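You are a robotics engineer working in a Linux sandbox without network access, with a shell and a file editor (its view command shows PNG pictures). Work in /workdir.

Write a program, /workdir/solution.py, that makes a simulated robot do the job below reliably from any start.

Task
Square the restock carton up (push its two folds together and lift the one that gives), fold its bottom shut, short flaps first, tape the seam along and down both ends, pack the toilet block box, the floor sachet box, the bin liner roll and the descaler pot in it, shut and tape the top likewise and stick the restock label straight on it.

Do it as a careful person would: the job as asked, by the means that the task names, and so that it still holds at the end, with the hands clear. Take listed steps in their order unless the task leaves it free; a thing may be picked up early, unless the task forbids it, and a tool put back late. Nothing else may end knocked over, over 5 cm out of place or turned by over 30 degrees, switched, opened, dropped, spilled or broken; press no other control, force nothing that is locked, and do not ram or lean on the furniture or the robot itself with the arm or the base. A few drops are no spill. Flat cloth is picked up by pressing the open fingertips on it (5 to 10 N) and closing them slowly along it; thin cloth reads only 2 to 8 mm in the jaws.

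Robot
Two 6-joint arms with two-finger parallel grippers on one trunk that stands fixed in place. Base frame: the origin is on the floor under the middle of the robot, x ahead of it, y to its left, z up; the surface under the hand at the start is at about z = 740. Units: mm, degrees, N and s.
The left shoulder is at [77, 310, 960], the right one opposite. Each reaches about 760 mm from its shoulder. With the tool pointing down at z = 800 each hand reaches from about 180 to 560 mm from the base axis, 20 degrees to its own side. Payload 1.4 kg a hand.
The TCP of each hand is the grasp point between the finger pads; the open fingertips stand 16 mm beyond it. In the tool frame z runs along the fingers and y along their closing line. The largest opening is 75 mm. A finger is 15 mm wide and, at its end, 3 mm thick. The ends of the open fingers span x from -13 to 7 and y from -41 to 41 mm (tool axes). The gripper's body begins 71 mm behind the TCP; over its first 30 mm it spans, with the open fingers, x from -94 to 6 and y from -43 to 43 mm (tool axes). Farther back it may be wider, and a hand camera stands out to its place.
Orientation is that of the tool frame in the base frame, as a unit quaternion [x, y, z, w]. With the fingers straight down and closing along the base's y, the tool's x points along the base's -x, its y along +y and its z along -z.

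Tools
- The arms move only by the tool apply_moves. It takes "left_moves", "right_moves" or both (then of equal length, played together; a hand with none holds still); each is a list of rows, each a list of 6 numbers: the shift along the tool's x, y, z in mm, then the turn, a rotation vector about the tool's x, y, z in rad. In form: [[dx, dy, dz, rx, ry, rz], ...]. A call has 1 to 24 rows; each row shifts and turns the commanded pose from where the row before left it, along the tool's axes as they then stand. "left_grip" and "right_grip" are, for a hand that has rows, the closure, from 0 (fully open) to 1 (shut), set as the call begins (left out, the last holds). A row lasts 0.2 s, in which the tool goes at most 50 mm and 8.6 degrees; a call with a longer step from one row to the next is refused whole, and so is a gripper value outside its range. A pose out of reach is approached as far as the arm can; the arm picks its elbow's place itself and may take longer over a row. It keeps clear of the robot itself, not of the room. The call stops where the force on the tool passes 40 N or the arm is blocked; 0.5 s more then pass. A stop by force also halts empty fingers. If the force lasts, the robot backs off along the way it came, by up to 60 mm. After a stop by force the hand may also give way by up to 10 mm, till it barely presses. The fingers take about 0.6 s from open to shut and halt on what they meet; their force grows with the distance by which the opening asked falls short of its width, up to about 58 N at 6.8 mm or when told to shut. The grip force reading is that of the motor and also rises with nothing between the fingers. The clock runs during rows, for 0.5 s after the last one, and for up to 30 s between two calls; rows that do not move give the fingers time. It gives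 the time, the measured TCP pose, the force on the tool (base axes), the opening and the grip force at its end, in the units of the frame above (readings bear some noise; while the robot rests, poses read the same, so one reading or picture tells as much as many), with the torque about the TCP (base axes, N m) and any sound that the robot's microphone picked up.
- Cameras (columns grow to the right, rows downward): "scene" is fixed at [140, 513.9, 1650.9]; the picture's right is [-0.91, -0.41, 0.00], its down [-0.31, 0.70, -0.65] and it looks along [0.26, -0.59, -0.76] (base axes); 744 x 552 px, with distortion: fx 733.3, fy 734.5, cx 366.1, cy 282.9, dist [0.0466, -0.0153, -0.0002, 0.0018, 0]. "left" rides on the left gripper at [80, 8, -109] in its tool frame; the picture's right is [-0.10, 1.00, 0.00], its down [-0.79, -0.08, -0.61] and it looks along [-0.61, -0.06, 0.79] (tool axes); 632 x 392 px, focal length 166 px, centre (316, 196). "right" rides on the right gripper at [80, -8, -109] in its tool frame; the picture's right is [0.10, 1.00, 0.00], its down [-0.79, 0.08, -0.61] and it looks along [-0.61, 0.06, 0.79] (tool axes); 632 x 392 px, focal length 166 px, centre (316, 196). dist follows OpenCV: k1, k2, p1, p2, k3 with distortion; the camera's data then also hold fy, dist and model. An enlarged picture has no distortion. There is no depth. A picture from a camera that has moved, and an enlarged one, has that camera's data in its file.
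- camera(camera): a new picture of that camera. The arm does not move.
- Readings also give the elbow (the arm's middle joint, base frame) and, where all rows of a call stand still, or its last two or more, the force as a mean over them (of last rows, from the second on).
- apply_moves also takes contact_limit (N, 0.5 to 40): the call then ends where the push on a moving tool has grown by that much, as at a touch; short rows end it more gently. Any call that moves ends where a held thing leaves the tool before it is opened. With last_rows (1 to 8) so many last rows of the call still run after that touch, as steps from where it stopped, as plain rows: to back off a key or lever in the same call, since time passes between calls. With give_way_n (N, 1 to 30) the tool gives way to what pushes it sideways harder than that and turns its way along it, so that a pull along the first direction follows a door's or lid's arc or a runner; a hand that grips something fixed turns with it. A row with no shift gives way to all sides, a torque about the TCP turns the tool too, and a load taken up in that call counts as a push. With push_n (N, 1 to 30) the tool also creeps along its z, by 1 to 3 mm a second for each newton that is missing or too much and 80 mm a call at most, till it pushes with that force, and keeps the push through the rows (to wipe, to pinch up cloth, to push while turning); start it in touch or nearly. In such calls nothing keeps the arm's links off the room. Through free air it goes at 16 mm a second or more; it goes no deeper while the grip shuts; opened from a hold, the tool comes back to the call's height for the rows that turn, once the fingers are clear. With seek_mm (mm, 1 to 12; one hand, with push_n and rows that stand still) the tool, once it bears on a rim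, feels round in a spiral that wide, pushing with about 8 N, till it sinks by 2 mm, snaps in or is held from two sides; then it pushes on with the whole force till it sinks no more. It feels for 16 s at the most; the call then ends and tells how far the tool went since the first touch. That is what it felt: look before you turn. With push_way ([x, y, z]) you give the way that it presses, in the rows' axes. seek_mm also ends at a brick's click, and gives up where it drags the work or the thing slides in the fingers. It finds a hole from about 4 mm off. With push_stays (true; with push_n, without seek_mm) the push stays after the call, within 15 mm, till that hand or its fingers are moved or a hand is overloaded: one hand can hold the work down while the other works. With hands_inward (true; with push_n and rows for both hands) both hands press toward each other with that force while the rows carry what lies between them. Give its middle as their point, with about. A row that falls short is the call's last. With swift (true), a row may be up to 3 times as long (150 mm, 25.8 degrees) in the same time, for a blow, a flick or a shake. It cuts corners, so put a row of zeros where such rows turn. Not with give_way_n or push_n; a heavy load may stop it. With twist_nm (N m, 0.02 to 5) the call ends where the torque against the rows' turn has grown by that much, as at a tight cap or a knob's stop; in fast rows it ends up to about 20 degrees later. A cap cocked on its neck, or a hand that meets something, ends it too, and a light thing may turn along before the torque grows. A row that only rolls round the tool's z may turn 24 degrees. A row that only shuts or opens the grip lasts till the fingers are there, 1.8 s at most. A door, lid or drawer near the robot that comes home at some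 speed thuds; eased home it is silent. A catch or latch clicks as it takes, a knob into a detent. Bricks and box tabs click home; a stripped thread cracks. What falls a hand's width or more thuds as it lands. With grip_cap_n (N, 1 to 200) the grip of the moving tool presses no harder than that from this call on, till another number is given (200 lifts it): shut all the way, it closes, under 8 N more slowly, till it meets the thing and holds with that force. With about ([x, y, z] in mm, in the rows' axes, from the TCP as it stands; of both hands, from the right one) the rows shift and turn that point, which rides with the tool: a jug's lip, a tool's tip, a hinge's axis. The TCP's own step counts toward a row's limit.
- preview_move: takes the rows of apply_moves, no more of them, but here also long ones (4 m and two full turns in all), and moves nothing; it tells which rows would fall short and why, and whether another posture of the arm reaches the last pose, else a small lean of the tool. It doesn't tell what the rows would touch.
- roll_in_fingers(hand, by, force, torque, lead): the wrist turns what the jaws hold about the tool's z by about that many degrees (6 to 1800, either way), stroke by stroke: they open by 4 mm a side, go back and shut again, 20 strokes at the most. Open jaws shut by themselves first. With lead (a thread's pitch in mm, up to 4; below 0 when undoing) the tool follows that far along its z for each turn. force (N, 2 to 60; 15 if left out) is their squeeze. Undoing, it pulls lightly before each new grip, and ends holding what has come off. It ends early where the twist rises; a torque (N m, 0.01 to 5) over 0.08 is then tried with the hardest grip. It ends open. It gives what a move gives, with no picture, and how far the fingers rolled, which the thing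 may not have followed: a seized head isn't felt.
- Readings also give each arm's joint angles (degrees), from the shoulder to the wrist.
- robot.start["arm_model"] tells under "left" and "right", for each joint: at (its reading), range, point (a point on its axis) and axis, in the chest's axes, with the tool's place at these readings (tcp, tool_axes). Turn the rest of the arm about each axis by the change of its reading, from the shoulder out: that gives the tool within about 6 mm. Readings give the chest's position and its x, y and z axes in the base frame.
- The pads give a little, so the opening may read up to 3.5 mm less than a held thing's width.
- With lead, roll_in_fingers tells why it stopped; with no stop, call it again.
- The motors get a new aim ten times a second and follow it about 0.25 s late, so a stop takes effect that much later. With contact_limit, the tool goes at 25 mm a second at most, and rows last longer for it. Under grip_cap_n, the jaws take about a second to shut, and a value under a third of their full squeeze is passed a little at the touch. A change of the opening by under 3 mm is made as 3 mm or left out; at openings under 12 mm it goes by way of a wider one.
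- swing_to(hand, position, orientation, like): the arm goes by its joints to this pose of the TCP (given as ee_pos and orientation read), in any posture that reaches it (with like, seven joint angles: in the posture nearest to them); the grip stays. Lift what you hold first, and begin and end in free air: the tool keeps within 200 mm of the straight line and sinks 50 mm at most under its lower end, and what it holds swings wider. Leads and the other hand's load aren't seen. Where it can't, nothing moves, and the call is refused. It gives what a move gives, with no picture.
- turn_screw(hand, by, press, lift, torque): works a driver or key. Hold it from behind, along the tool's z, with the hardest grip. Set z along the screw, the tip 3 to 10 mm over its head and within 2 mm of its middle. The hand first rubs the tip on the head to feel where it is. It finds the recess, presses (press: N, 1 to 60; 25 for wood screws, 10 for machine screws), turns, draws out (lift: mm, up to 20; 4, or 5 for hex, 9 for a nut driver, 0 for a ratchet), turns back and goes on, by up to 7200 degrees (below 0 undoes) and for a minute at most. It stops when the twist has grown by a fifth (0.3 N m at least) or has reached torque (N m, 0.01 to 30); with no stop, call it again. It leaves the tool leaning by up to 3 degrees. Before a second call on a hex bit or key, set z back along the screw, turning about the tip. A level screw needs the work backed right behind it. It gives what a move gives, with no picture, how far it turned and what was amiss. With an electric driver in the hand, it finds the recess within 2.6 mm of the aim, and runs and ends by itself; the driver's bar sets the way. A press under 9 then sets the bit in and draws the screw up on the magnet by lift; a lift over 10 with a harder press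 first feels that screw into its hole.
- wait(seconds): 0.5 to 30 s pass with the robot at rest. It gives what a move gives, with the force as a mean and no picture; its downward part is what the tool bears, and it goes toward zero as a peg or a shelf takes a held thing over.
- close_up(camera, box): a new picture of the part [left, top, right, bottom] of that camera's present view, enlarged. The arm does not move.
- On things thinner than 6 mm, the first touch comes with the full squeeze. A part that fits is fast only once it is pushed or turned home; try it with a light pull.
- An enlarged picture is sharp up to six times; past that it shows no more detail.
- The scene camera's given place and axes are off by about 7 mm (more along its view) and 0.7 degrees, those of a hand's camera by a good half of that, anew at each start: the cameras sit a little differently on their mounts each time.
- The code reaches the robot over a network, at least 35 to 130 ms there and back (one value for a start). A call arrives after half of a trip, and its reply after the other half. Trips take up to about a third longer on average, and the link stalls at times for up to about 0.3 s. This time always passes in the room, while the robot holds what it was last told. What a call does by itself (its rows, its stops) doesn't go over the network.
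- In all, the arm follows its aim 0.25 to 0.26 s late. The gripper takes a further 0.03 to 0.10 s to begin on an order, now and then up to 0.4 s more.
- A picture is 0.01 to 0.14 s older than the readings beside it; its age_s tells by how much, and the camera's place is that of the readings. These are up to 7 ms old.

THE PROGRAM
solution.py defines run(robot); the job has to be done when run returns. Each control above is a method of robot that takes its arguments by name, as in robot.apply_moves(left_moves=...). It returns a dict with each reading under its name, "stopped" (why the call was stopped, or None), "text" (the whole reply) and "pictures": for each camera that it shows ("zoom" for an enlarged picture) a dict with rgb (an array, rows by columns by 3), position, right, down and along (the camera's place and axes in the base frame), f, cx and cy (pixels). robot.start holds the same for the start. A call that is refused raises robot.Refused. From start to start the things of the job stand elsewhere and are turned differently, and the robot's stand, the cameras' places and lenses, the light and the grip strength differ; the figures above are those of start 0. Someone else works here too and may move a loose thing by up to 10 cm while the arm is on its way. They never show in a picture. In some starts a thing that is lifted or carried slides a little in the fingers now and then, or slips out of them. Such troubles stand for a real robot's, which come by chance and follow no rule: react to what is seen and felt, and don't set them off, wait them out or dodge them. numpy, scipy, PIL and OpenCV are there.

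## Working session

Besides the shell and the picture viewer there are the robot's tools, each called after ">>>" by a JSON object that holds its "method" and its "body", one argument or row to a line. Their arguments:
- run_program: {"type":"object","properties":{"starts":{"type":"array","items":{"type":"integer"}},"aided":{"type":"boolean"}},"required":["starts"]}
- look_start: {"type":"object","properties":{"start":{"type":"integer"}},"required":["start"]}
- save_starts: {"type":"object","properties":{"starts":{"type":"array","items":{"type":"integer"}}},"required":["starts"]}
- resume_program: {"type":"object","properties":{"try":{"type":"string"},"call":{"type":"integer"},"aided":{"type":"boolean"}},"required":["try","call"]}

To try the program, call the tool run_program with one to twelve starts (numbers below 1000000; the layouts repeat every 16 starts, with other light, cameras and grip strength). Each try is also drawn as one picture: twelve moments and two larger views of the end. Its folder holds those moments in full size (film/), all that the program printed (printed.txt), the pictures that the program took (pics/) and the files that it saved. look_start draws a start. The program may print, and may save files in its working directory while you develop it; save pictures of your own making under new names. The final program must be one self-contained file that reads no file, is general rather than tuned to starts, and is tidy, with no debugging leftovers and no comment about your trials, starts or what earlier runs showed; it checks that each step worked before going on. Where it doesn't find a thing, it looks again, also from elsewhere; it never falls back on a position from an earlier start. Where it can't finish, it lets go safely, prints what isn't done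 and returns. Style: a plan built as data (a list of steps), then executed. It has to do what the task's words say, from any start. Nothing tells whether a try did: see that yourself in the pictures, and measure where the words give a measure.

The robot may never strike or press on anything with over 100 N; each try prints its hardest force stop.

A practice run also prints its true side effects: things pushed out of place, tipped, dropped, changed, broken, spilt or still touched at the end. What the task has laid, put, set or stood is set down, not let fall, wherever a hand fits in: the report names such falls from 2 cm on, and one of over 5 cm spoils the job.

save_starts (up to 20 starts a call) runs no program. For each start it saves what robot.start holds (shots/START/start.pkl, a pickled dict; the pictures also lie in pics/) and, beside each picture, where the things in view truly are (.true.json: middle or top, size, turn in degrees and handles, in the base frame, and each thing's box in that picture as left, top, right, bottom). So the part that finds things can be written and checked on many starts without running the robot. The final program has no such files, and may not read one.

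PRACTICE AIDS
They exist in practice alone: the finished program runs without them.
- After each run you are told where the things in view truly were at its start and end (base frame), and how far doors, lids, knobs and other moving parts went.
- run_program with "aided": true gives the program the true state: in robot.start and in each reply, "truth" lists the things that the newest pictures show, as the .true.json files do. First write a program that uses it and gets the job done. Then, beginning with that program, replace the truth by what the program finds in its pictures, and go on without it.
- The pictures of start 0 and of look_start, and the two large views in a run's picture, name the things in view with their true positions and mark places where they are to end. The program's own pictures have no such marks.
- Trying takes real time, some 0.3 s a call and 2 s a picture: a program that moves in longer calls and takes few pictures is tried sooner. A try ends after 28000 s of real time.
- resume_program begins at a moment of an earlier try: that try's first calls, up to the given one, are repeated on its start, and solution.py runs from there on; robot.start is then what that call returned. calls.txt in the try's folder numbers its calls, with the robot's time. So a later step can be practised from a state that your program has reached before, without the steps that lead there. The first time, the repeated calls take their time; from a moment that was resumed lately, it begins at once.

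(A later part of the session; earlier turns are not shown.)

```bash
cd /workdir && cat core.py
```

```text
import cv2
import numpy as np
from scipy import ndimage, optimize, sparse, spatial
from scipy.spatial.transform import Rotation

UP = np.array([0.0, 0.0, 1.0])
NONE = np.zeros(3)
TABLE = 740.0
RANDOM = np.random.default_rng(0)


class Failed(Exception):
    """A step did not work."""


# ---------------------------------------------------------------- geometry

def unit(v):
    v = np.asarray(v, float)
    return v / np.linalg.norm(v, axis=-1, keepdims=True)


def cos(deg):
    return np.cos(np.radians(deg))


def sin(deg):
    return np.sin(np.radians(deg))


def wrap(deg, period=360):
    return (deg + period / 2) % period - period / 2


def level(heading):
    """Horizontal unit vector(s) with this heading."""
    return np.stack([cos(heading), sin(heading), 0.0 * np.asarray(heading)], -1)


def heading(v):
    return np.degrees(np.arctan2(v[..., 1], v[..., 0]))


def spin(axis, deg):
    """Rotation matrices about an axis."""
    vectors = unit(axis) * np.radians(deg)[..., None]
    return Rotation.from_rotvec(vectors.reshape(-1, 3)).as_matrix().reshape(vectors.shape + (3,))


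def axes(z, x):
    """Rotation whose z is given and whose x is as near as can be to the one given."""
    z, x = np.broadcast_arrays(unit(z), x)
    y = unit(np.cross(z, x))
    return np.stack([np.cross(y, z), y, z], -1)


def leaning(head, tilt, roll):
    """Fingers down, then leaning by `tilt` toward the heading `head`, rolled about their own line."""
    return spin(UP, head) @ spin([0, -1, 0], tilt) @ np.diag([-1.0, 1, -1]) @ spin(UP, roll)


def grid(*values):
    return [v.ravel() for v in np.meshgrid(*values, indexing='ij')]


def pose(point, R=np.eye(3), at=NONE):
    """Pose(s) with orientation R that put the local point `at` on `point`."""
    origin = point - (R @ np.asarray(at, float)[..., None])[..., 0]
    T = np.zeros(origin.shape[:-1] + (4, 4))
    T[..., :3, :3], T[..., :3, 3], T[..., 3, 3] = R, origin, 1
    return T


def place(T, points):
    return np.asarray(points, float) @ np.swapaxes(T[..., :3, :3], -1, -2) + (
        T[..., :3, 3] if np.ndim(points) == 1 else T[..., None, :3, 3])


def shifted(T, by):
    return pose(T[..., :3, 3] + by, T[..., :3, :3])


def step(A, B):
    """Shift and rotation vector that lead from pose A to pose B, in A's axes."""
    D = np.linalg.inv(A) @ B
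    return np.r_[D[:3, 3], Rotation.from_matrix(D[:3, :3]).as_rotvec()]


def motion(steps):
    """Pose(s) for a shift and a rotation vector."""
    return pose(steps[..., :3], Rotation.from_rotvec(steps[..., 3:]).as_matrix())


def between(A, B, t):
    return A @ motion(step(A, B) * t)


def pieces(A, B, mm, deg):
    """How many steps of this length and angle it takes from A to B."""
    s = step(A, B)
    return int(np.ceil(max(np.linalg.norm(s[:3]) / mm, np.degrees(np.linalg.norm(s[3:])) / deg, 1)))


def block(T, size, centre=NONE):
    """An obstacle: a box of this size about a point of the frame T."""
    return place(T, centre), T[:3, :3], np.asarray(size) / 2


def clearance(centres, radii, obstacles):
    """Smallest gap between spheres and obstacles, which are blocks or (centres, radii) of spheres."""
    c = centres.astype(np.float32)
    gap = np.full(c.shape[:-1], 999, np.float32)
    for obstacle in obstacles:
        parts = [np.asarray(part, np.float32) for part in obstacle]
        if len(parts) == 3:
            d = np.abs((c - parts[0]) @ parts[1]) - parts[2]
            out = np.maximum(d, 0)
            deep = np.maximum(np.maximum(d[..., 0], d[..., 1]), d[..., 2])
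            gap = np.minimum(gap, np.sqrt(np.einsum('...i,...i', out, out)) + np.minimum(deep, 0))
        else:
            d = (c * c).sum(-1)[..., None] - 2 * c @ parts[0].T + (parts[0] ** 2).sum(-1)
            gap = np.minimum(gap, (np.sqrt(np.maximum(d, 0)) - parts[1]).min(-1))
    return (gap - radii).min(-1)


# ---------------------------------------------------------------- arms

LOW = np.array([-148, -88, 2, -88, 2, -118.0])
HIGH = np.array([173, 118, 175, 88, 178, 118.0])
UPPER, FORE, FORE_BEND, WRIST, HAND, HAND_ASIDE = 264.0, 252.3, 13.76, 73.8, 166.4, 44.2
FRICTION = np.array([0.26, 0.72, 0.5, 0.45, 0.45, 0.35])        # degrees by which a joint trails
STIFFNESS = np.array([80, 80, 80, 11.5, 11.5, 11.0])            # N m per radian
SWEEP = np.array([8, 8, 6, 4, 3, 2.5])                          # mm that a degree sweeps
TIP = np.array([-1.0, 0.0, 13.0])
FINGER = [(-4, 12, 3), (2, 12, 3), (-14, 0, 4), (2, 0, 4), (-23, -10, 5), (2, -10, 5), (-31, -20, 6.5),
          (-14, -20, 6.5), (1, -20, 6.5), (-42, -30, 8.5), (0, -30, 8.5), (-54, -40, 11), (-28, -40, 11),
          (-1, -40, 11), (-80, -60, 16), (-44, -60, 16), (-6, -60, 16)]
TRUNK = [block(pose([0, 0, 895]), (250, 800, 40)), block(pose([-30, 0, 1250]), (120, 140, 700))]
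NOTHING = np.zeros((0, 4))


def stances(apart=12):
    """Orientations of a hand, evenly spread from pointing down to a little above level."""
    head, tilt = np.transpose([(head, tilt) for tilt in range(0, 100, apart)
                               for head in np.linspace(0, 360, int(360 / apart * sin(tilt)) + 1, endpoint=False)])
    return (leaning(head, tilt, 0.0)[:, None] @ spin(UP, np.arange(0, 360, apart))).reshape(-1, 3, 3)


STANCES = stances()
TURNS, NEIGHBOURS = spatial.cKDTree(STANCES.reshape(-1, 9)).query(STANCES.reshape(-1, 9), 20)
TURNS = 8 * TURNS ** 2


class Arm:
    """Shape, kinematics and state of one arm. Poses are true ones: the readings, corrected."""

    def __init__(self, name):
        self.name, self.side = name, 1 if name == 'left' else -1
        self.offset, self.base, self.lens = np.zeros(6), np.zeros(3), np.eye(4)
        self.held, self.weight = NOTHING, (0.0, NONE)
        self.point, self.push, self.lead = TIP, NONE, np.zeros(6)
        self.read = self.sent = self.aim = self.width = self.force = self.tint = self.eye = self.focal = None

    def links(self, q, true=True):
        """Shoulder, elbow, wrist joints and tool pose for these joint angles."""
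        out, across = level(-self.side * q[..., 0]), level(90 - self.side * q[..., 0])

        def along(deg):
            return sin(deg)[..., None] * out + cos(deg)[..., None] * UP

        pitch, yaw, roll = q[..., 1:4].sum(-1), self.side * (q[..., 4:5] - 90), -self.side * q[..., 5:6]
        shoulder = np.array([60, 300 * self.side, 960]) + self.base * true + 20 * out
        elbow = shoulder + UPPER * along(q[..., 1])
        knuckle = elbow + FORE * along(q[..., 1] + q[..., 2] - FORE_BEND)
        wrist = knuckle + WRIST * along(pitch)
        z, n = along(pitch) * cos(yaw) + across * sin(yaw), along(pitch - 90)
        x = -n * cos(roll) - np.cross(z, n) * sin(roll)
        return shoulder, elbow, knuckle, wrist, pose(wrist + HAND * z + HAND_ASIDE * x, axes(z, x))

    def tool(self, q, true=True):
        return self.links(q, true)[-1]

    def joints(self, T, true=True):
        """Joint angles for tool poses, and how far inside their ranges they are."""
        x, z = T[..., :3, 0], T[..., :3, 2]
        w = T[..., :3, 3] - HAND * z - HAND_ASIDE * x - [60, 300 * self.side, 960] - self.base * true
        turn = heading(w)
        pitch = np.degrees(np.arctan2((z * level(turn)).sum(-1), z[..., 2]))
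        pitch = wrap(pitch - 110) + 110
        yaw = np.degrees(np.arcsin(np.clip((z * level(turn + 90)).sum(-1), -1, 1)))
        r = np.hypot(w[..., 0], w[..., 1]) - 20 - WRIST * sin(pitch)
        h = w[..., 2] - WRIST * cos(pitch)
        span = np.hypot(r, h)
        bend = np.degrees(np.arccos(np.clip((span ** 2 - UPPER ** 2 - FORE ** 2) / (2 * UPPER * FORE), -1, 1)))
        lift = np.degrees(np.arctan2(r, h) - np.arctan2(FORE * sin(bend), UPPER + FORE * cos(bend)))
        m = cos(pitch)[..., None] * level(turn) - sin(pitch)[..., None] * UP
        roll = np.degrees(np.arctan2((np.cross(m, x) * z).sum(-1), (m * x).sum(-1)))
        q = np.stack([-self.side * turn, lift, bend + FORE_BEND, pitch - lift - bend - FORE_BEND,
                      90 + self.side * yaw, -self.side * roll], -1)
        room = np.minimum(q - LOW - self.offset.clip(0), HIGH + self.offset.clip(None, 0) - q).min(-1)
        return q, np.minimum(room, bend - 24)

    @property
    def q(self):
        return self.read + self.offset

    @property
    def now(self):
        return self.tool(self.q)

    @property
    def tip(self):
        return place(self.now, TIP)

    @property
    def working(self):
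        """Where the tool's working point is."""
        return place(self.now, self.point)

    def flex(self, q, force, at):
        """Degrees by which the joints give when the tool's point `at` exerts this force."""
        points = place(self.tool(q + np.r_[np.zeros((1, 6)), np.eye(6) * 0.01]), at)
        return np.degrees((points[1:] - points[0]) @ force / np.radians(10) / STIFFNESS)

    def strength(self, way):
        """The hardest push that way for which the joints need not give so far that the arm counts as blocked."""
        give = step(self.now, self.tool(self.q + self.flex(self.q, 20 * way, self.point)))
        return 20 * min(120 / np.linalg.norm(give[:3]), 0.41 / np.linalg.norm(give[3:]))

    def hand(self, width=None, bare=0):
        """Spheres (x, y, z, r) that fill the gripper and its load, less `bare` mm of the fingertips."""
        half = (self.width if width is None else width) / 2
        balls = [(x, s * (half + min(r * (0.5 if z > 5 else 0.9), 10)), z, r)
                 for x, z, r in FINGER for s in (1, -1) if z <= 15 - bare]
        balls += [(x, y, -82, 22) for x in (-76, -44, -12) for y in (-22, 22)]
        balls += [(-44, 0, -112, 31), (-44, 0, -140, 31), (87, 8 * self.side, -123, 21)]
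        balls += [(x, 8 * self.side, -127, 9) for x in (10, 35, 58)]
        return np.r_[balls, self.held]

    def spheres(self, q, hand):
        shoulder, elbow, knuckle, wrist, T = self.links(q)
        out = level(-self.side * q[..., 0])
        over_elbow, over_wrist = (sin(pitch) * UP - cos(pitch) * out
                                  for pitch in (q[..., 1:3].sum(-1)[..., None], q[..., 1:4].sum(-1)[..., None]))
        bend, motor = elbow + 60 * over_elbow, wrist + 70 * over_wrist
        limbs = [shoulder + (elbow - shoulder) * t for t in (0.4, 0.7, 1)]
        limbs += [bend + (knuckle - bend) * t for t in (0.1, 0.3, 0.5, 0.75, 1)]
        limbs += [(knuckle + motor) / 2, motor, wrist]
        centres = np.concatenate([np.stack(limbs, -2), place(T, hand[:, :3])], -2)
        return centres, np.r_[45, 45, 50, 48, 42, 40, 38, 42, 40, 40, 38, hand[:, 3]]

    def body(self, T=None, width=None, berth=32):
        """The arm as an obstacle, where it is or with its tool at T."""
        centres, radii = self.spheres(self.q if T is None else self.joints(T)[0], self.hand(width))
        more = np.where(radii >= 16, berth, radii)
        more[len(radii) - len(self.held):] = 10
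        return centres, radii + more

    def rate(self, tracks, obstacles, hand):
        """Score candidate tracks (N, K, 4, 4) by joint room and by clearance; 0 is just feasible.

        `obstacles` holds one list for each of the K moments."""
        q, room = self.joints(tracks)
        jump = np.abs(np.diff(q, axis=1)).max((1, 2), initial=0)
        room = np.minimum(room.min(1), 70 - jump)
        gap = np.full(len(tracks), 25.0)
        for k in np.argsort(np.abs(np.linspace(-1, 1, tracks.shape[1])))[::-1]:
            alive = (room > 0) & (gap > -10)
            if alive.any():
                gap[alive] = np.minimum(gap[alive], clearance(*self.spheres(q[alive, k], hand), obstacles[k]))
        return np.minimum(room / 15, np.where(room > 0, gap / 12, -1))

    def stroke(self, points, obstacles, hand, liking=0):
        """Poses that lead the fingertip through the points, turning the hand as little as room allows."""
        tracks = pose(np.asarray(points)[:, None], STANCES, TIP)
        scores = np.array([self.rate(T[:, None], [near], hand) for T, near in zip(tracks, obstacles)])
        costs = np.where(scores > 0, 1 / scores.clip(0.02, 1.5) ** 2, 1e4 - scores) - liking
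        total, back = costs[0], []
        for cost in costs[1:]:
            ways = total[NEIGHBOURS] + TURNS
            back.append(NEIGHBOURS[np.arange(len(ways)), ways.argmin(1)])
            total = ways.min(1) + cost
        picks = [total.argmin()]
        for before in back[::-1]:
            picks.insert(0, before[picks[0]])
        moments = np.arange(len(picks))
        return tracks[moments, picks], scores[moments, picks].min()

    def route(self, goal, obstacles, hand, want=25):
        """Tool poses along a free way through joint space, found on a random road map."""
        ends = np.array([self.joints(self.aim)[0], self.joints(goal)[0]])
        tight = clearance(*self.spheres(ends, hand), obstacles) - 3

        def free(q):
            away = np.linalg.norm((q[:, None] - ends) * SWEEP, axis=-1)
            return clearance(*self.spheres(q, hand), obstacles) >= (tight + away / 12).min(1).clip(None, want)

        def line(a, b, mm):
            return np.linspace(a, b, int(np.linalg.norm((b - a) * SWEEP) / mm) + 2)

        for count, stride in ((0, 1), (200, 3000), (400, 400), (900, 100), (900, 100)):
            about = ends[0] + RANDOM.uniform(-0.5, 1.5, (count, 1)).clip(0, 1) * (ends[1] - ends[0])
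            nodes = about + RANDOM.normal(size=(count, 6)) * RANDOM.uniform(15, 190, (count, 1)) / SWEEP
            nodes = nodes.clip(LOW + [8, 8, 35, 10, 14, 10], HIGH - [8, 8, 8, 10, 14, 10])
            nodes = np.r_[ends, nodes[free(nodes) & (np.abs(self.joints(self.tool(nodes))[0] - nodes) < 1).all(1)]]
            cost = spatial.distance.cdist(nodes * SWEEP, nodes * SWEEP)
            cost, tried = 40 + cost + cost ** 2 / stride, set()
            for _ in range(250):
                before = sparse.csgraph.dijkstra(cost, indices=1, return_predecessors=True)[1]
                if before[0] < 0:
                    break
                chain = [0]
                while chain[-1] != 1:
                    chain.append(before[chain[-1]])
                edges = list(zip(chain, chain[1:]))
                for a, b in set(edges) - tried:
                    cost[a, b] = cost[b, a] = cost[a, b] * free(line(nodes[a], nodes[b], 14)).all()
                tried.update(edges)
                if all(cost[edge] for edge in edges):
                    return self.tool(np.concatenate([line(nodes[a], nodes[b], 30)[1:] for a, b in edges]))
        raise Failed(f'no free way for the {self.name} arm')


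class Rig:
    """Moves the soft arms along true poses, leading the joints by their friction and their load."""

    def __init__(self, robot):
        self.robot, self.heard = robot, ''
        self.left, self.right = self.arms = Arm('left'), Arm('right')
        self.take(robot.start)
        for arm in self.arms:
            self.rest(arm)

    def take(self, reply):
        for arm in self.arms:
            if arm.name + '_ee_pos' in reply:
                R = Rotation.from_quat(reply[arm.name + '_orientation']).as_matrix()
                arm.read = arm.joints(pose(reply[arm.name + '_ee_pos'], R), true=False)[0]
                arm.width = reply[arm.name + '_gripper_width']
                arm.force = np.array(reply[arm.name + '_contact_force'])
        return reply

    def other(self, arm):
        return self.right if arm is self.left else self.left

    @staticmethod
    def rest(arm):
        arm.aim, arm.sent, arm.lead, arm.push = arm.now, arm.tool(arm.read, true=False), np.zeros(6), NONE

    def realign(self, arm):
        """Make the robot's commanded pose the one that the arm is in, whatever a stop has made of it."""
        self.rest(arm)
        turn = Rotation.from_matrix(arm.sent[:3, :3]).as_quat()
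        self.take(self.robot.swing_to(hand=arm.name, position=arm.sent[:3, 3].tolist(), orientation=turn.tolist(),
                                      like=np.insert(arm.read, 2, 0).tolist()))

    def move(self, tracks, push=None, width=None, mm=32, deg=6, **options):
        """Lead the arms together through their poses, ramping to the given pushes (N)."""
        push, width, self.heard = push or {}, width or {}, ''
        tracks = {arm: np.r_[[arm.aim], np.reshape(track, (-1, 4, 4))] for arm, track in tracks.items()}
        legs = len(next(iter(tracks.values()))) - 1
        pushes = {arm: np.r_[[arm.push], push[arm]] if np.ndim(push.get(arm)) == 2
                  else np.linspace(arm.push, push.get(arm, arm.push), legs + 1) for arm in tracks}
        counts = [max(max(pieces(*tracks[arm][k:k + 2], mm, deg), int(np.ptp(pushes[arm][k:k + 2], axis=0).max() / 2))
                      for arm in tracks) for k in range(legs)]
        plans = {arm: self.commands(arm, tracks[arm], pushes[arm], counts) for arm in tracks}
        rows = [{arm: plan[0] for arm, plan in plans.items()}]
        for k in range(1, sum(counts) + 1):
            n = max(pieces(plan[k - 1][0], plan[k][0], 48, 8.3) for plan in plans.values())
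            rows += [{arm: (between(plan[k - 1][0], plan[k][0], (i + 1) / n), *plan[k][1:])
                      for arm, plan in plans.items()} for i in range(n)]
        for first in range(0, len(rows) - 1, 24):
            part, call = rows[first:first + 25], dict(options)
            for arm in tracks:
                call[arm.name + '_moves'] = [step(a[arm][0], b[arm][0]).tolist() for a, b in zip(part, part[1:])]
                if arm in width:
                    call[arm.name + '_grip'] = 1 - width[arm] / 75
            reply = self.take(self.robot.apply_moves(**call))
            for arm in tracks:
                arm.sent, arm.aim, arm.lead, arm.push = part[-1][arm]
            self.heard += ' '.join(line for line in reply['text'].splitlines() if 'heard' in line)
            if reply['stopped'] or 'out of reach' in reply['text']:
                for arm in self.arms if reply['stopped'] else tracks:
                    (self.rest if reply['stopped'] else self.realign)(arm)
                raise Failed(f"the robot stopped: {reply['stopped'] or 'a pose was out of reach'}")

    @staticmethod
    def commands(arm, track, pushes, counts):
        """(pose to send, true aim, friction lead, push) for each row of a track."""
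        aims = [between(track[k], track[k + 1], (i + 1) / n) for k, n in enumerate(counts) for i in range(n)]
        forces = np.concatenate([np.linspace(pushes[k], pushes[k + 1], n + 1)[1:] for k, n in enumerate(counts)])
        qs, room = arm.joints(np.array([arm.aim] + aims))
        if room[1:].min() < min(room[0], 0) - 4:
            raise Failed(f'a pose is out of reach of the {arm.name} arm')
        plan = [(arm.sent, arm.aim, arm.lead, arm.push)]
        for aim, q, moved, force in zip(aims, qs[1:], np.diff(qs, axis=0), forces):
            lead = np.clip(plan[-1][2] + 2 * moved, -FRICTION, FRICTION)
            give = arm.flex(q, force, arm.point) + arm.flex(q, UP * arm.weight[0], arm.weight[1])
            order = np.clip(q - arm.offset + lead + give, LOW + 0.3, HIGH - 0.3)
            plan.append((arm.tool(order, true=False), aim, lead, force))
        return plan

    def go(self, arm, track, push=None, width=None, **options):
        self.move({arm: track}, None if push is None else {arm: np.asarray(push, float)},
                  None if width is None else {arm: width}, **options)

    def travel(self, arm, goal, obstacles, width=None):
        """Go to a pose through free air."""
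        hand = np.r_[arm.hand(), arm.hand(width)] if width is not None else arm.hand()
        way = arm.route(goal, [*obstacles, *TRUNK, self.other(arm).body(berth=45)], hand)
        self.go(arm, way, push=NONE, width=width, mm=40, deg=7)
```

```bash
cd /workdir && cat sight.py carton.py
```

```text
from core import *
from functools import cached_property
# ---------------------------------------------------------------- pictures and self-calibration

ARM_DOUBT = np.r_[[3.0] * 6, [4] * 3, 3, 2.5, 5, [0.006] * 3]   # joint zeros, fingertips, camera mount
VIEW_DOUBT = np.r_[[0.4] * 3, [0.0025] * 3]                     # play in the joints
SLACK = np.r_[[2.0] * 3, [0.007] * 3]                           # how far a camera may be off after calibration
POL=[4,.8,.3,.5,.6,1]
PICTURE = np.array([632.0, 392.0])
LABEL_HEIGHT = TABLE + 75
MIDWAY = np.array([0.0, 15, 116, 49, 90, 0])                    # a posture in the middle of an arm's space
SURVEY = np.array([(-5, 15, 75, 70, 122, -100), (-25, -5, 82, 74, 115, -100), (-23, -5, 70, 70, 55, -30),
                   (-6, -30, 93, 56, 67, -61), (-15, -40, 138, 42, 43, -77), (-7, -44, 158, -10, 74, -60),
                   (52, -21, 159, 20, 131, -96), (28, 8, 128, 16, 110, -106), (24, 24, 91, 58, 97, -99),
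                   (21, 20, 49, 72, 87, 43), (17, -12, 107, 15, 74, 94), (6, 1, 152, 7, 26, 106)], float)


class View:
    """A picture from a hand's camera. It follows the arm's calibration."""

    def __init__(self, picture, arm, arms):
        self.arm, self.read, self.rgb, self.f = arm, arm.read, picture['rgb'], picture['f']
        self.middle = np.array([picture['cx'], picture['cy']]) - 0.5
        given = pose(np.array(picture['position']), axes(picture['along'], picture['right']))
        self.mount = np.linalg.inv(arm.tool(arm.read, true=False)) @ given
        self.open = self.past(arms)

    @property
    def T(self):
        return self.arm.tool(self.read + self.arm.offset) @ self.arm.lens @ self.mount

    def past(self, arms):
        """Mask of the pixels that no part of the robot covers."""
        height, width = self.rgb.shape[:2]
        rays = unit(self.rays(np.dstack(np.meshgrid(np.arange(2, width, 4), np.arange(2, height, 4)))))
        covered = np.zeros(rays.shape[:2], bool)
        for arm in arms:
            centres, radii = arm.spheres(arm.q, arm.hand())
            centres, radii = place(np.linalg.inv(self.T), centres), radii + (4 if arm is self.arm else 20)
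            far = np.linalg.norm(centres, axis=1)
            ahead = far > radii + 25
            covered |= (rays @ centres[ahead].T > np.sqrt(far[ahead] ** 2 - radii[ahead] ** 2)).any(-1)
        covered = ndimage.binary_dilation(covered, iterations=2)
        return cv2.resize(np.uint8(~covered), (width, height), interpolation=cv2.INTER_NEAREST)

    def rays(self, pixels):
        return np.concatenate([(pixels - self.middle) / self.f, np.ones_like(pixels[..., :1])], -1)

    def pixels(self, points, frame=np.eye(4)):
        """Where points, given in one frame or in each of many, show in the picture."""
        lens = np.array([[self.f, 0, self.middle[0]], [0, self.f, self.middle[1]], [0, 0, 1]])
        P = np.float32(lens @ np.linalg.inv(self.T)[:3] @ frame)
        rays = np.float32(points) @ np.swapaxes(P[..., :3], -1, -2) + P[..., None, :, 3]
        return (rays[..., :2] / rays[..., 2:].clip(1e-3)).clip(-999, 9999)

    @cached_property
    def colours(self):
        """For each pixel, the number of the likeliest colour."""
        tint = tints(cv2.GaussianBlur(self.rgb, (3, 3), 0.7)) - np.float32(self.arm.tint)
        odd = [(((tint - c[:3]) / c[3:]) ** 2).sum(-1) for c in np.float32(list(COLOURS.values()))]
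        return np.uint8(np.argmin(odd + [np.full_like(odd[0], 14)], axis=0))

    @cached_property
    def edges(self):
        """For each pixel, the cosine and sine of twice the angle across an edge, scaled by how marked that is."""
        logs = cv2.GaussianBlur(np.log(self.rgb + np.float32(12)), (0, 0), 0.6)
        x, y = (cv2.Sobel(logs, -1, *way, scale=0.125) for way in ((1, 0), (0, 1)))
        strength = (x * x + y * y).sum(-1, keepdims=True)
        around = cv2.GaussianBlur(strength, (0, 0), 1.5)[..., None]
        return np.dstack([(x * x - y * y).sum(-1), (2 * x * y).sum(-1)]) / (0.4 * strength + around + 0.0015)

    def grain(self, blur):
        return cv2.GaussianBlur(self.edges, (0, 0), blur + 0.3) * np.hypot(1, blur / 1.2)

    def drape(self, surface, *layers):
        """Layers of this picture as they lie on a grid of points."""
        where = self.pixels(surface)
        return [cv2.remap(layer, where, None, cv2.INTER_LINEAR) for layer in layers]


def surfaces():
    """Grids of points near which print can be expected: just over the table, and on a slope behind it."""
    x, y = np.mgrid[860:200:-1.2, 480:-560:-1.2]
    yield np.dstack([x, y, 0 * x + TABLE + 35])
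    rise, turn = np.mgrid[380:0:-1.2, 40:-110:-0.1]
    yield level(turn) * (690 + 0.48 * rise[..., None]) + UP * (TABLE + 0.88 * rise[..., None])


def features(view, surface):
    """Pixels, rough places and descriptors of the marks that a view shows when draped over a surface."""
    grey, known = view.drape(surface, cv2.cvtColor(view.rgb, cv2.COLOR_RGB2GRAY), view.open)
    keys, looks = cv2.SIFT_create(1200, contrastThreshold=0.02).detectAndCompute(grey, cv2.erode(known, np.ones((9, 9))))
    if len(keys) < 8:
        return np.zeros((0, 2)), np.zeros((0, 3)), np.zeros((0, 128))
    cells = np.array([key.pt[::-1] for key in keys]).T
    places = np.stack([ndimage.map_coordinates(surface[..., k], cells, order=1) for k in range(3)], -1)
    return view.pixels(places), places, np.sqrt(looks / looks.sum(1, keepdims=True))


def matches(one, other):
    """Pairs of features that look alike and agree, plane by plane, with a homography."""
    if not len(one[0]) or not len(other[0]):
        return
    alike = one[2] @ other[2].T * (spatial.distance.cdist(one[1], other[1]) < 160)
    second, first = -np.sort(-alike, axis=1)[:, 1::-1].T
    b = alike.argmax(1)
    a = np.flatnonzero((1 - first < 0.52 * (1 - second)) & (alike.argmax(0)[b] == np.arange(len(b))))
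    while len(a) >= 7:
        agree = cv2.findHomography(one[0][a], other[0][b[a]], cv2.RANSAC, 2.0)[1].ravel() > 0
        if agree.sum() < 7:
            break
        yield from zip(a[agree], b[a[agree]])
        a = a[~agree]


def sightings(views):
    """For each sighting of a mark that three views or more show: view, mark and pixel; and the marks' rough places."""
    found, pairs = [], []
    for surface in surfaces():
        batch = [features(view, surface) for view in views]
        firsts = sum(len(f[0]) for f in found) + np.cumsum([0] + [len(f[0]) for f in batch])
        pairs += [(firsts[i] + a, firsts[k] + b) for i in range(len(views)) for k in range(i)
                  for a, b in matches(batch[i], batch[k])]
        found += batch
    if len(pairs) < 300:
        raise Failed('too few marks are in view to calibrate the arms')
    pixels, places = (np.concatenate([f[k] for f in found]) for k in (0, 1))
    seen_in = np.concatenate([np.full(len(f[0]), k % len(views)) for k, f in enumerate(found)])
    links = sparse.coo_matrix((np.ones(len(pairs)), np.transpose(pairs)), (len(pixels),) * 2)
    marks = sparse.csgraph.connected_components(links, directed=False)[1]
    kept = np.bincount(marks)[marks] >= 3
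    _, first, marks = np.unique(marks[kept], return_index=True, return_inverse=True)
    return seen_in[kept], marks, pixels[kept], places[kept][first]


def calibrate(arms, views):
    """Find each arm's joint zeros, shoulder place and camera mount, so that all views agree on where the
    marks in them lie (bundle adjustment). Returns the median miss in pixels."""
    seen_in, marks, pixels, places = sightings(views)
    owner = np.array([arms.index(view.arm) for view in views])
    reads, mounts, middles, focals = (np.array([getattr(view, name) for view in views])
                                      for name in ('read', 'mount', 'middle', 'f'))

    def base(arm, errors):
        return errors[..., 6:9] + (arm.tool(MIDWAY, False) - arm.tool(MIDWAY + errors[..., :6], False))[..., :3, 3]

    def cameras(own):
        errors = own[:, :15] * ARM_DOUBT
        tools = np.array([shifted(arm.tool(reads + errors[:, :6], False), base(arm, errors)) for arm in arms])
        T = tools[owner, np.arange(len(views))] @ motion(errors[:, 9:]) @ mounts @ motion(own[:, 15:] * VIEW_DOUBT)
        return np.linalg.inv(T)[seen_in]

    def misses(T, moved):
        local = (T[:, :3, :3] @ (places + 500 * moved)[marks, :, None])[..., 0] + T[:, :3, 3]
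        return middles[seen_in] + focals[seen_in, None] * local[:, :2] / local[:, 2:].clip(30) - pixels

    of_view = np.c_[15 * owner[:, None] + np.arange(15), 30 + np.arange(6 * len(views)).reshape(-1, 6)]
    of_mark = 30 + 6 * len(views) + np.arange(places.size).reshape(-1, 3)
    columns = np.repeat(np.c_[of_view[seen_in], of_mark[marks]], 2, axis=0)
    x = np.zeros(of_mark.max() + 1)
    for scale in np.r_[np.geomspace(40, 0.7, 10), [0.7] * 6]:
        own, moved = x[of_view], x[of_mark]
        T = cameras(own)
        miss = misses(T, moved)
        nudged = [misses(cameras(own + e), moved) for e in 1e-4 * np.eye(21)] + [misses(T, moved + e) for e in 1e-4 * np.eye(3)]
        weight = 1 / np.sqrt(scale ** 2 + (miss ** 2).sum(1, keepdims=True))
        slopes = np.stack([(n - miss) * weight / 1e-4 for n in nudged], -1)
        J = sparse.csr_matrix((slopes.ravel(), columns.ravel(), np.arange(len(columns) + 1) * 24), (len(columns), len(x)))
        order = np.arange(len(x))[::-1]
        normal = (J.T @ J + sparse.identity(len(x))).tocsc()[order][:, order]
        x -= sparse.linalg.spsolve(normal, (J.T @ (miss * weight).ravel() + x * (np.arange(len(x)) < of_mark.min()))[order], permc_spec='NATURAL')[order]
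    heights = (places + 500 * x[of_mark])[:, 2]
    trials = LABEL_HEIGHT + np.arange(-22, 22, 0.25)
    label = trials[np.exp(-(heights[:, None] - trials) ** 2 / 3).sum(0).argmax()]
    for arm, errors in zip(arms, x[:30].reshape(2, 15) * ARM_DOUBT):
        arm.offset, arm.base, arm.lens = errors[:6], base(arm, errors) + UP * (LABEL_HEIGHT - label), motion(errors[9:])
    return np.median(np.linalg.norm(miss, axis=1))


# ---------------------------------------------------------------- finding things

COLOURS = {  # log of red/green, blue/green and brightness, less the table's; then their spreads
    'table': (0, 0, 0, 0.02, 0.05, 0.3), 'card': (0.06, -0.01, -0.3, 0.03, 0.06, 0.45),
    'white': (-0.15, 0.29, 0.3, 0.07, 0.12, 0.3), 'dark': (-0.13, 0.26, -0.9, 0.1, 0.15, 0.35),
    'blue': (-0.45, 0.9, -0.3, 0.25, 0.3, 0.5), 'green': (-0.7, -0.1, -0.3, 0.25, 0.2, 0.5),
    'yellow': (0.06, -1.2, -0.3, 0.07, 0.4, 0.4), 'red': (0.87, 0.15, -0.5, 0.2, 0.15, 0.4),
    'orange': (0.26, -0.42, -0.35, 0.07, 0.15, 0.4)}


def tints(rgb):
    return np.log(rgb + np.float32(6)) @ np.float32([[1, 0, 1 / 3], [-1, -1, 1 / 3], [0, 1, 1 / 3]])


def table_tint(views):
    """The table's colour as one camera renders it."""
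    x, y = np.mgrid[300:660:8.0, -500:300:8.0]
    layers = [view.drape(np.dstack([x, y, 0 * x + TABLE]), view.rgb, view.open) for view in views]
    seen = tints(np.concatenate([rgb[known > 0] for rgb, known in layers]))
    seen = seen[(np.abs(seen - np.median(seen, 0)) < (0.1, 0.08, 0.5)).all(1)]
    return np.median(seen[seen[:, 0] - seen[:, 2] / 8 < np.percentile(seen[:, 0] - seen[:, 2] / 8, 60)], 0)


def rectangle(x0, x1, y0, y1, z):
    return np.array([(x0, y0, z), (x1, y0, z), (x1, y1, z), (x0, y1, z), (x0, y0, z)], float)


def circle(x, y, radius, z):
    return np.array([x, y, z]) + radius * level(np.arange(0, 361, 20))


def filled(outline):
    """Points spread over the inside of a closed outline."""
    rim = dotted(outline, np.linalg.norm(np.diff(outline, axis=0), axis=1).sum() / 14)[0]
    middle = outline[1:].mean(0)
    return middle + np.r_[0.88 * (rim - middle), 0.5 * (rim[::2] - middle)]


def dotted(line, apart):
    """Points along a line of straight pieces, and its direction at each."""
    counts = np.maximum(np.linalg.norm(np.diff(line, axis=0), axis=1) / apart, 1).round().astype(int)
    points = [np.linspace(a, b, 2 * n + 1)[1::2] for a, b, n in zip(line, line[1:], counts)]
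    return np.concatenate(points), np.repeat(unit(np.diff(line, axis=0)), counts, axis=0)


def sample(layer, where):
    return cv2.remap(layer, where, None, cv2.INTER_NEAREST if layer.dtype == np.uint8 else cv2.INTER_LINEAR)


def alignment(edges, ways):
    """How well the edges found in a picture run along these directions."""
    x, y = np.moveaxis(ways, -1, 0)
    return ((y * y - x * x) * edges[..., 0] - 2 * x * y * edges[..., 1]) / (x * x + y * y + 1e-3)


def hidden(eye, points, blocks):
    """Which points lie behind a block, seen from the eye."""
    behind = np.zeros(len(points), bool)
    for centre, R, half in blocks:
        start, way = (eye - centre) @ R, (points - eye) @ R + 1e-9
        walls = np.array([(side * (half - 0.6) - start) / way for side in (-1, 1)])
        enter, leave = walls.min(0).max(1), walls.max(0).min(1)
        behind |= (enter < leave) & (enter < 1) & (leave > 0)
    return behind


class Model:
    """What a thing looks like, in its own frame: lines that show as edges, coloured points, and blocks that hide."""

    def __init__(self, lines, paint, blocks=()):
        self.radius = np.linalg.norm(np.concatenate(lines)[:, :2], axis=1).max()
        self.edges, self.ways = map(np.concatenate, zip(*[dotted(line, self.radius / 9) for line in lines]))
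        self.spots = np.concatenate([points for _, points in paint])
        self.colours = np.concatenate([[list(COLOURS).index(colour)] * len(points) for colour, points in paint])
        self.blocks = blocks

    def in_sight(self, points, view, T, others):
        eye = view.T[:3, 3]
        return np.flatnonzero(~hidden(place(np.linalg.inv(T), eye), points, self.blocks) & ~hidden(eye, place(T, points), others))

    def agreement(self, poses, views, blur, others, most):
        """For each pose, the shares of the colours and of the edges that the views bear out. Each view may have its own poses."""
        sums, random = np.zeros((2, 2, poses.shape[-3])), np.random.default_rng(0)
        for view, own in zip(views, np.broadcast_to(poses, (len(views), *poses.shape[-3:]))):
            middle = own[len(own) // 2]
            ray = view.T[:3, 3] - middle[:3, 3]
            scale = view.f / np.linalg.norm(ray)
            for kind, points in enumerate((self.spots, self.edges)):
                picks = random.permutation(self.in_sight(points, view, middle, others))[:most]
                if not len(picks):
                    continue
                where = view.pixels(points[picks], own)
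                known = sample(view.open, where)
                if kind:
                    match = alignment(sample(view.grain(blur * scale), where), view.pixels(points[picks] + self.ways[picks], own) - where)
                else:
                    match = sample(view.colours, where) == self.colours[picks]
                counts = np.array([(match * known).sum(1), 0.8 * known.sum(1) + 0.2 * len(picks) / len(views)])
< truncated lines 278-290 >
...p.geomspace(POL[0], POL[1], 14):
            normal, pull, seen = np.diag(doubt ** -2), -x / doubt ** 2, []
            for k, view in enumerate(views):
                own = np.r_[0:3, 3 + 6 * k:9 + 6 * k]
                near, points = x[own] + trials, self.edges[picks[k]]
                poses = view.T @ motion(near[:, 3:] * SLACK) @ np.linalg.inv(view.T) @ self.moved(T, *near[:, :3].T)
                seen.append(poses[:1])
                if not len(points):
                    continue
                where = view.pixels(points, poses)
                ways = unit(view.pixels(points + self.ways[picks[k]], poses[0]) - where[0] + 1e-4)
                side = ways[:, ::-1] * [1, -1] * (0.8 + mm * view.f / np.linalg.norm(place(T, points) - view.T[:3, 3], axis=1))[:, None]
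                probes = np.float32(where[0] + across[..., None] * side)
                votes = alignment(sample(view.edges, probes), ways).clip(0) ** 2 * sample(view.open, probes) * np.exp(-across ** 2 / 2)
                weights = POL[2] * votes.sum(0) / (votes.sum(0) + POL[3])
                slopes = ((where[1:] - where[0]) * side).sum(-1) / (side ** 2).sum(-1) / 0.2
                normal[np.ix_(own, own)] += slopes * weights @ slopes.T
                pull[own] += slopes * weights @ ((votes * across).sum(0) / (votes.sum(0) + 1e-6))
            x += np.linalg.solve(normal, pull)
        return self.moved(T, *x[:3, None])[0], self.agreement(np.array(seen), views, POL[4], others, 400)[:, 0]

    def fit(self, views, guess, reach, swing, others=()):
        """The pose within `reach` mm and `swing` degrees of the guess that best fits the views, its shares and its merit."""
        def search(T, mm, counts, most):
            poses = self.moved(T, *grid(*[np.arange(-n, n + 1) * mm for n in counts]))
            parts = [poses[k::len(poses) // 8000 + 1] for k in range(len(poses) // 8000 + 1)]
            poses, shares = np.concatenate(parts), np.concatenate([self.agreement(part, views, 0.55 * mm, others, most).T for part in parts])
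            ranks = np.argsort(-merit(poses, shares))[:4000]
            return poses[ranks], shares[ranks]

        def merit(poses, shares):
            return shares @ [POL[5], 1] - 0.02 * (((poses[..., :2, 3] - guess[:2, 3]) / reach) ** 2).sum(-1)

        first = np.clip(self.radius / 5, 8, 16)
        counts = np.ceil(np.r_[np.broadcast_to(reach, 2), np.radians(swing) * self.radius] / first)
        poses, found = search(guess, first, counts, 24 if counts[:2].prod() > 100 else 80)[0], []
        while len(poses) and len(found) < 7:
            near, shares = poses, None
            poses = poses[np.abs(place(poses, self.edges[::9]) - place(poses[0], self.edges[::9])).max((1, 2)) > 1.6 * first]
            for mm in np.geomspace(first / 2, 0.4 if len(views) > 8 else 2, 5 if len(views) > 8 else 3):
                near, shares = search(near[0], mm, (2, 2, 2 if swing else 0), 300)
            found.append((near[0], shares[0]) if len(views) > 8 else self.polish(views, near[0], others))
        return max([(T, shares, merit(T, shares)) for T, shares in found], key=lambda fit: fit[2])


class Sight(Rig):
    """The robot with its hand cameras."""

    def snap(self, arm, box=(0, 0, *PICTURE)):
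        reply = self.take(self.robot.close_up(camera=arm.name, box=[int(side) for side in box]))
        return View(reply['pictures']['zoom'], arm, self.arms)

    def survey(self):
        """Picture the table from many postures, high over it, and calibrate the arms by these views."""
        views = []
        for q in SURVEY:
            tracks = {arm: arm.tool(np.linspace(arm.joints(arm.aim)[0], q, 13)[1:]) for arm in self.arms}
            self.move(tracks, width=dict.fromkeys(self.arms, 0), mm=45, deg=8)
            self.take(self.robot.wait(seconds=0.5))
            views += [self.snap(arm) for arm in self.arms]
        if calibrate(self.arms, views) > 0.8:
            raise Failed('the pictures do not agree on where the arms are')
        for arm in self.arms:
            own = [view for view in views if view.arm is arm]
            arm.aim, arm.tint = arm.tool(arm.joints(arm.sent, true=False)[0] + arm.offset - arm.lead), table_tint(own)
            arm.eye, arm.focal = arm.lens @ own[0].mount, own[0].f
        return views

    def glance(self, points, margin=25, arms=None):
        """Enlarged views of some points, from each hand camera that has most of them in sight as it stands."""
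        views = []
        for arm in arms or self.arms:
            local = place(np.linalg.inv(arm.now @ arm.eye), points)
            pixels = PICTURE / 2 + arm.focal * local[:, :2] / local[:, 2:].clip(1)
            inside = (np.abs(pixels / PICTURE - 0.5) < 0.5).all(1)
            far = np.median(local[:, 2])
            if inside.mean() > 0.45 and far < 650:
                low, high = pixels[inside].min(0), pixels[inside].max(0)
                size = PICTURE * np.clip(((high - low + 2 * margin * arm.focal / far) / PICTURE).max(), 0.2, 1)
                corner = np.clip((low + high - size) / 2, 0, PICTURE - size)
                views.append(self.snap(arm, np.r_[corner, corner + size]))
        return views

    def lookout(self, arm, point, far, obstacles, avoid=()):
        """A pose from which the arm's camera has a steep and clear view of a point, unlike those to avoid."""
        aside, k = grid([-0.4, 0, 0.4], np.arange(len(STANCES)))
        rays = (STANCES[k] @ unit(np.c_[0 * aside - 0.15, aside, 0 * aside + 1])[..., None])[..., 0]
        steep = (rays[:, 2] < -0.6) & (rays[:, 2] > -0.95)
        for ray in avoid:
            steep &= rays @ ray < 0.9
        poses = pose(point - far * rays[steep], STANCES[k[steep]], arm.eye[:3, 3])
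        other = self.other(arm).body(berth=55)
        scores = arm.rate(poses[:, None], [[*TRUNK, other, *obstacles]], arm.hand()).clip(None, 1.2)
        sight = point - np.linspace(0.25, 0.9, 5)[:, None] * far * rays[steep][:, None]
        scores = np.where(scores > 0.4, scores + clearance(sight, 0, [other]).clip(None, 60) / 60, -9)
        scores -= np.linalg.norm((arm.joints(poses)[0] - arm.q) * SWEEP, axis=1) / 500
        return poses[scores.argmax()], rays[steep][scores.argmax()], scores.max()
from sight import *
from typing import Callable, NamedTuple
# ---------------------------------------------------------------- the carton
LONG, WIDE, FLAP, BOARD, TOP = 240.0, 170.0, 85.0, 4.0, 53.0
INSIDE = -44.0
UPRIGHT, ON_FLAPS = TABLE + TOP, TABLE + 136      # heights of its middle
STATION = np.array([445, -130])     # where both arms work best on it
FOLDING, PACKING, TAPING = 75, 77, 112      # its seam's turns from the line to the right shoulder
LABEL_PLACE = pose([0, 20, TOP + 3], spin(UP, 180))
STRAIGHT, SHUT = (0, 0, 0, 0), (90, 90, 90, 90)
TABLE_TOP = np.array([325.0, 600.0])
RIM = (46.5, 46.5, 51.0, 51.0)      # creases of the flaps, from the middle of the walls


class Form(NamedTuple):
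    """How the opened carton is folded. Flap angles (0 straight, 90 shut) go in the order +x, -x, +y, -y."""
    upper: tuple = STRAIGHT
    lower: tuple = STRAIGHT
    corner: float = 90
    taped: bool = False


def carton(T, form):
    """The opened carton as blocks. T lies in its middle, x along the seam, z toward the upper flaps."""
    blocks = []
    for k, out in enumerate(level(np.array([form.corner - 90, form.corner + 90, 90, -90]))):
        middle = (-1) ** k * (level(0) * LONG if k < 2 else level(form.corner) * WIDE) / 2
        length = WIDE if k < 2 else LONG
        blocks.append(block(T @ pose(middle, axes(UP, out)), (BOARD, length + BOARD, 2 * RIM[k])))
        for way, angle in ((UP, form.upper[k]), (-UP, form.lower[k])):
            along = cos(angle) * way - sin(angle) * out
            frame = pose(middle + way * RIM[k], axes(along, cos(angle) * out + sin(angle) * way))
            blocks.append(block(T @ frame, (BOARD, length - 6, FLAP), UP * FLAP / 2))
    return blocks


def flap_frame(k, angle):
    """Frame on the crease of an upper flap, in the carton's axes: z up the flap, x out of its outer face."""
    out = level([0, 180, 90, -90][k])
    return pose(out * (LONG, WIDE)[k // 2] / 2 + UP * RIM[k], axes(UP, out)) @ pose(NONE, spin([0, -1, 0], angle))


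def carton_model(T, form):
    """The look of the opened carton, lying or standing on the table as T says."""
    blocks, lines, paint = carton(np.eye(4), form), [], []
    bends = np.transpose([STRAIGHT, form.upper, form.lower]).ravel()
    for k, (centre, R, (x, y, z)) in enumerate(blocks):
        inner, outer = (centre + rectangle(-y, y, -z, z, side * x)[:, [2, 0, 1]] @ R.T for side in (-1, 1))
        lines += [outer if bends[k] > 20 else outer[1:], inner[1:]] if k % 3 else [outer[1:3], outer[3:], inner[1:3]]
        paint.append(('card', filled(outer)[::2]))
    x, y = grid(*[np.arange(-210, 211, 35)] * 2)
    ground = place(np.linalg.inv(T), np.c_[T[0, 3] + x, T[1, 3] + y, 0 * x + TABLE])
    paint.append(('table', ground[clearance(ground[:, None], 0, blocks) < 110][::2]))
    if form.taped:
        paint = [(colour, points[(np.abs(points[:, 1]) > 30) | (points[:, 2] < -20)]) for colour, points in paint]
        lines, paint = lines + [TAPE], paint + [('orange', filled(TAPE))]
    return Model(lines, paint, blocks)


TAPE = rectangle(-122, 122, -24, 24, TOP + 0.5)
FLOOR = block(pose([500, 0, TABLE - 500]), (3000, 3000, 1000))
GUN = np.array([(0, 0, c, 12) for c in (-17, 0, 17)] + [(-12, 22, c, 7) for c in (-20, 20)]
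               + [(a, b, c, 14) for a, b in ((-25, 8), (-50, 14)) for c in (-15, 15)]
               + [(-105 + 25 * cos(t), 59 + 25 * sin(t), 0, 33) for t in range(0, 360, 60)]
               + [(a, 33.5, 0, 18) for a in (-175, -200, -225, -255, -280)], float)
HANDLE = np.array([-235, 33.5, 0])
GUN_MIDDLE = np.array([-130, 45, 0])


def gun_grip(along, lean, flip):
    """The tool on the handle, in the gun's frame (x to the roller, y to the roll's side); flip 1 has the camera ahead."""
    return pose([along, HANDLE[1], 0], axes([sin(lean), 0, -cos(lean)], [flip, 0, 0]))


TAPING_GRIP = gun_grip(-195, 12, 1)


def gun_pose(box, x, z, gam, cant=0):
    x, z, gam = np.asarray(x, float), np.asarray(z) + TOP, np.asarray(gam, float)
    R = spin(UP, cant) @ spin([0, 1, 0], gam) @ np.array([[1, 0, 0], [0, 0, 1.], [0, -1, 0]])
    return box @ pose(np.stack([x, 0 * gam, z], -1), R)


class Good(NamedTuple):
    size: tuple
    colour: str
    slot: tuple         # its place in the carton
    turns: tuple        # the ways in which it may lie there


GOODS = {'toilet block box': Good((100, 52, 40), 'blue', (53, -47), (0, 180)),
         'floor sachet box': Good((85, 48, 36), 'green', (-57, -47), (-10, 0, 10, 170, 180, 190)),
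         'bin liner roll': Good((120, 44, 36), 'yellow', (43, 16), (0, 180)),
         'descaler pot': Good((52, 52, 41), 'red', (-62, 22), tuple(range(0, 360, 20)))}


class Load(NamedTuple):
    balls: np.ndarray   # spheres that fill it
    width: float        # between the jaws
    squeeze: float
    weight: float
    middle: np.ndarray


def balls(length, width, height):
    x, y = grid(np.linspace(-1, 1, 4) * (length - height) / 2, np.array([-1, 1]) * (width - height) / 2)
    return np.c_[x, y, 0 * x, 0 * x + height / 2]


LOADS = {'tape gun': Load(GUN, 22, 200, 4.2, GUN_MIDDLE),
         **{name: Load(balls(*good.size), good.size[1], 25, 1.0, NONE) for name, good in GOODS.items()}}


def packet(good):
    """A printed box with a coloured stripe along one side of its top."""
    (x, y, z), colour = np.array(good.size) / 2, good.colour
    sides = np.array([[(a, b, z), (a, b, -z)] for a in (-x, x) for b in (-y, y)])
    return Model([rectangle(-x, x, -y, y, z), rectangle(-x, x, y - 15, y, z), rectangle(-x, x, -y, y, -z), *sides],
                 [(colour, filled(rectangle(-x, x, y - 15, y, z))), ('white', filled(rectangle(-x, x, -y, y - 15, z)))],
                 [block(np.eye(4), good.size)])


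def slanted(outline):
    return outline @ spin([1, 0, 0], 54).T


FOLD_A, FOLD_B, FOLD_C = 120.0, -120.0, -290.0      # along the flat carton: left fold, hinge under it, right fold
LABEL, FEEDER = rectangle(-45.5, 45.5, -57, 57, 0), rectangle(-59, 59, -33, 85, -1)
LEAFLET = slanted(rectangle(-210, 210, -164, 164, 0))
MODELS = {
    'toilet block box': packet(GOODS['toilet block box']),
    'floor sachet box': packet(GOODS['floor sachet box']),
    'bin liner roll': Model([rectangle(-59, 59, -22, 22, 0), *[np.array([(x, -14, 13), (x, 0, 18), (x, 14, 13)]) for x in (-30, 30)]],
                            [('yellow', filled(rectangle(-30, 30, -18, 18, 10))),
                             *[('dark', filled(rectangle(x, x + 28, -18, 18, 10))[::2]) for x in (-60, 32)]]),
    'descaler pot': Model([circle(0, 0, 26, 20.5)], [('red', filled(circle(0, 0, 26, 20.5))), ('red', filled(circle(0, 0, 26, 17)))]),
    'label': Model([LABEL, FEEDER[1:]], [('white', filled(LABEL)), ('dark', dotted(FEEDER[1:] * 0.92, 16)[0])]),
    'tape gun': Model([circle(-105, 59, 54, 24), circle(-105, 59, 37, 26), rectangle(-295, -175, 22.5, 44.5, 16), circle(0, 0, 12, 27)],
                      [('red', filled(circle(-105, 59, 37, 26))), ('orange', circle(-105, 59, 46, 24)),
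                       ('red', filled(rectangle(-295, -175, 22.5, 44.5, 16))), ('dark', circle(0, 0, 6, 27)[::3])]),
    'flat carton': Model([rectangle(FOLD_C, -53, -136, 136, 10), rectangle(-47, FOLD_A, -131.5, 131.5, 8)],
                         [('card', filled(rectangle(FOLD_C, FOLD_A, -134, 134, 8))),
                          ('table', dotted(rectangle(FOLD_C - 18, FOLD_A + 18, -152, 152, 0), 70)[0])]),
    'stuck label': Model([LABEL], [('white', filled(LABEL))]),
    'table': Model([rectangle(-325, 325, -600, 600, 0)], [('table', dotted(rectangle(-300, 300, -570, 570, 0), 90)[0])]),
    'leaflet': Model([LEAFLET], [('white', dotted(LEAFLET * 0.95, 50)[0]), ('table', dotted(LEAFLET[:2] - [0, 25, 0], 50)[0])])}

SOLIDS = {  # size, centre and slant of the blocks that fill each thing
    **{name: [(good.size, NONE, 0)] for name, good in GOODS.items()},
    'label': [((120, 118, 75), (0, 26, -38.5), 0), ((91, 26, 1), (0, -45, -1), 0)],
    'tape gun': [((104, 104, 50), (-105, 59, -4), 0), ((125, 24, 44), (-235, 33.5, -7), 0), ((64, 40, 54), (-20, 8, -2), 0)],
    'flat carton': [((410, 270, 9), (-85, 0, 2), 0)],
    'leaflet': [((424, 332, 60), (0, 0, -31), 54)],
    'table': [((100, 3000, 2000), (385, 0, 0), 0)]}
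SEARCH = {  # where a thing is sought at first: middle, heading, and how far off each may be
    'table': ((580, -260, TABLE), -15, (160, 200), 40),
    'leaflet': ((680, -300, TABLE + 132.6), -100, (240, 280), 50),
    'label': ((660, 50, LABEL_HEIGHT), -100, (180, 260), 80),
    'tape gun': ((500, -600, TABLE + 29), 0, (330, 220), 70),
    'flat carton': ((440, -150, TABLE + 2), 85, (180, 220), 70),
    **{name: ((460, 130, TABLE + good.size[2] / 2), 0, (280, 300), 180) for name, good in GOODS.items()}}
```

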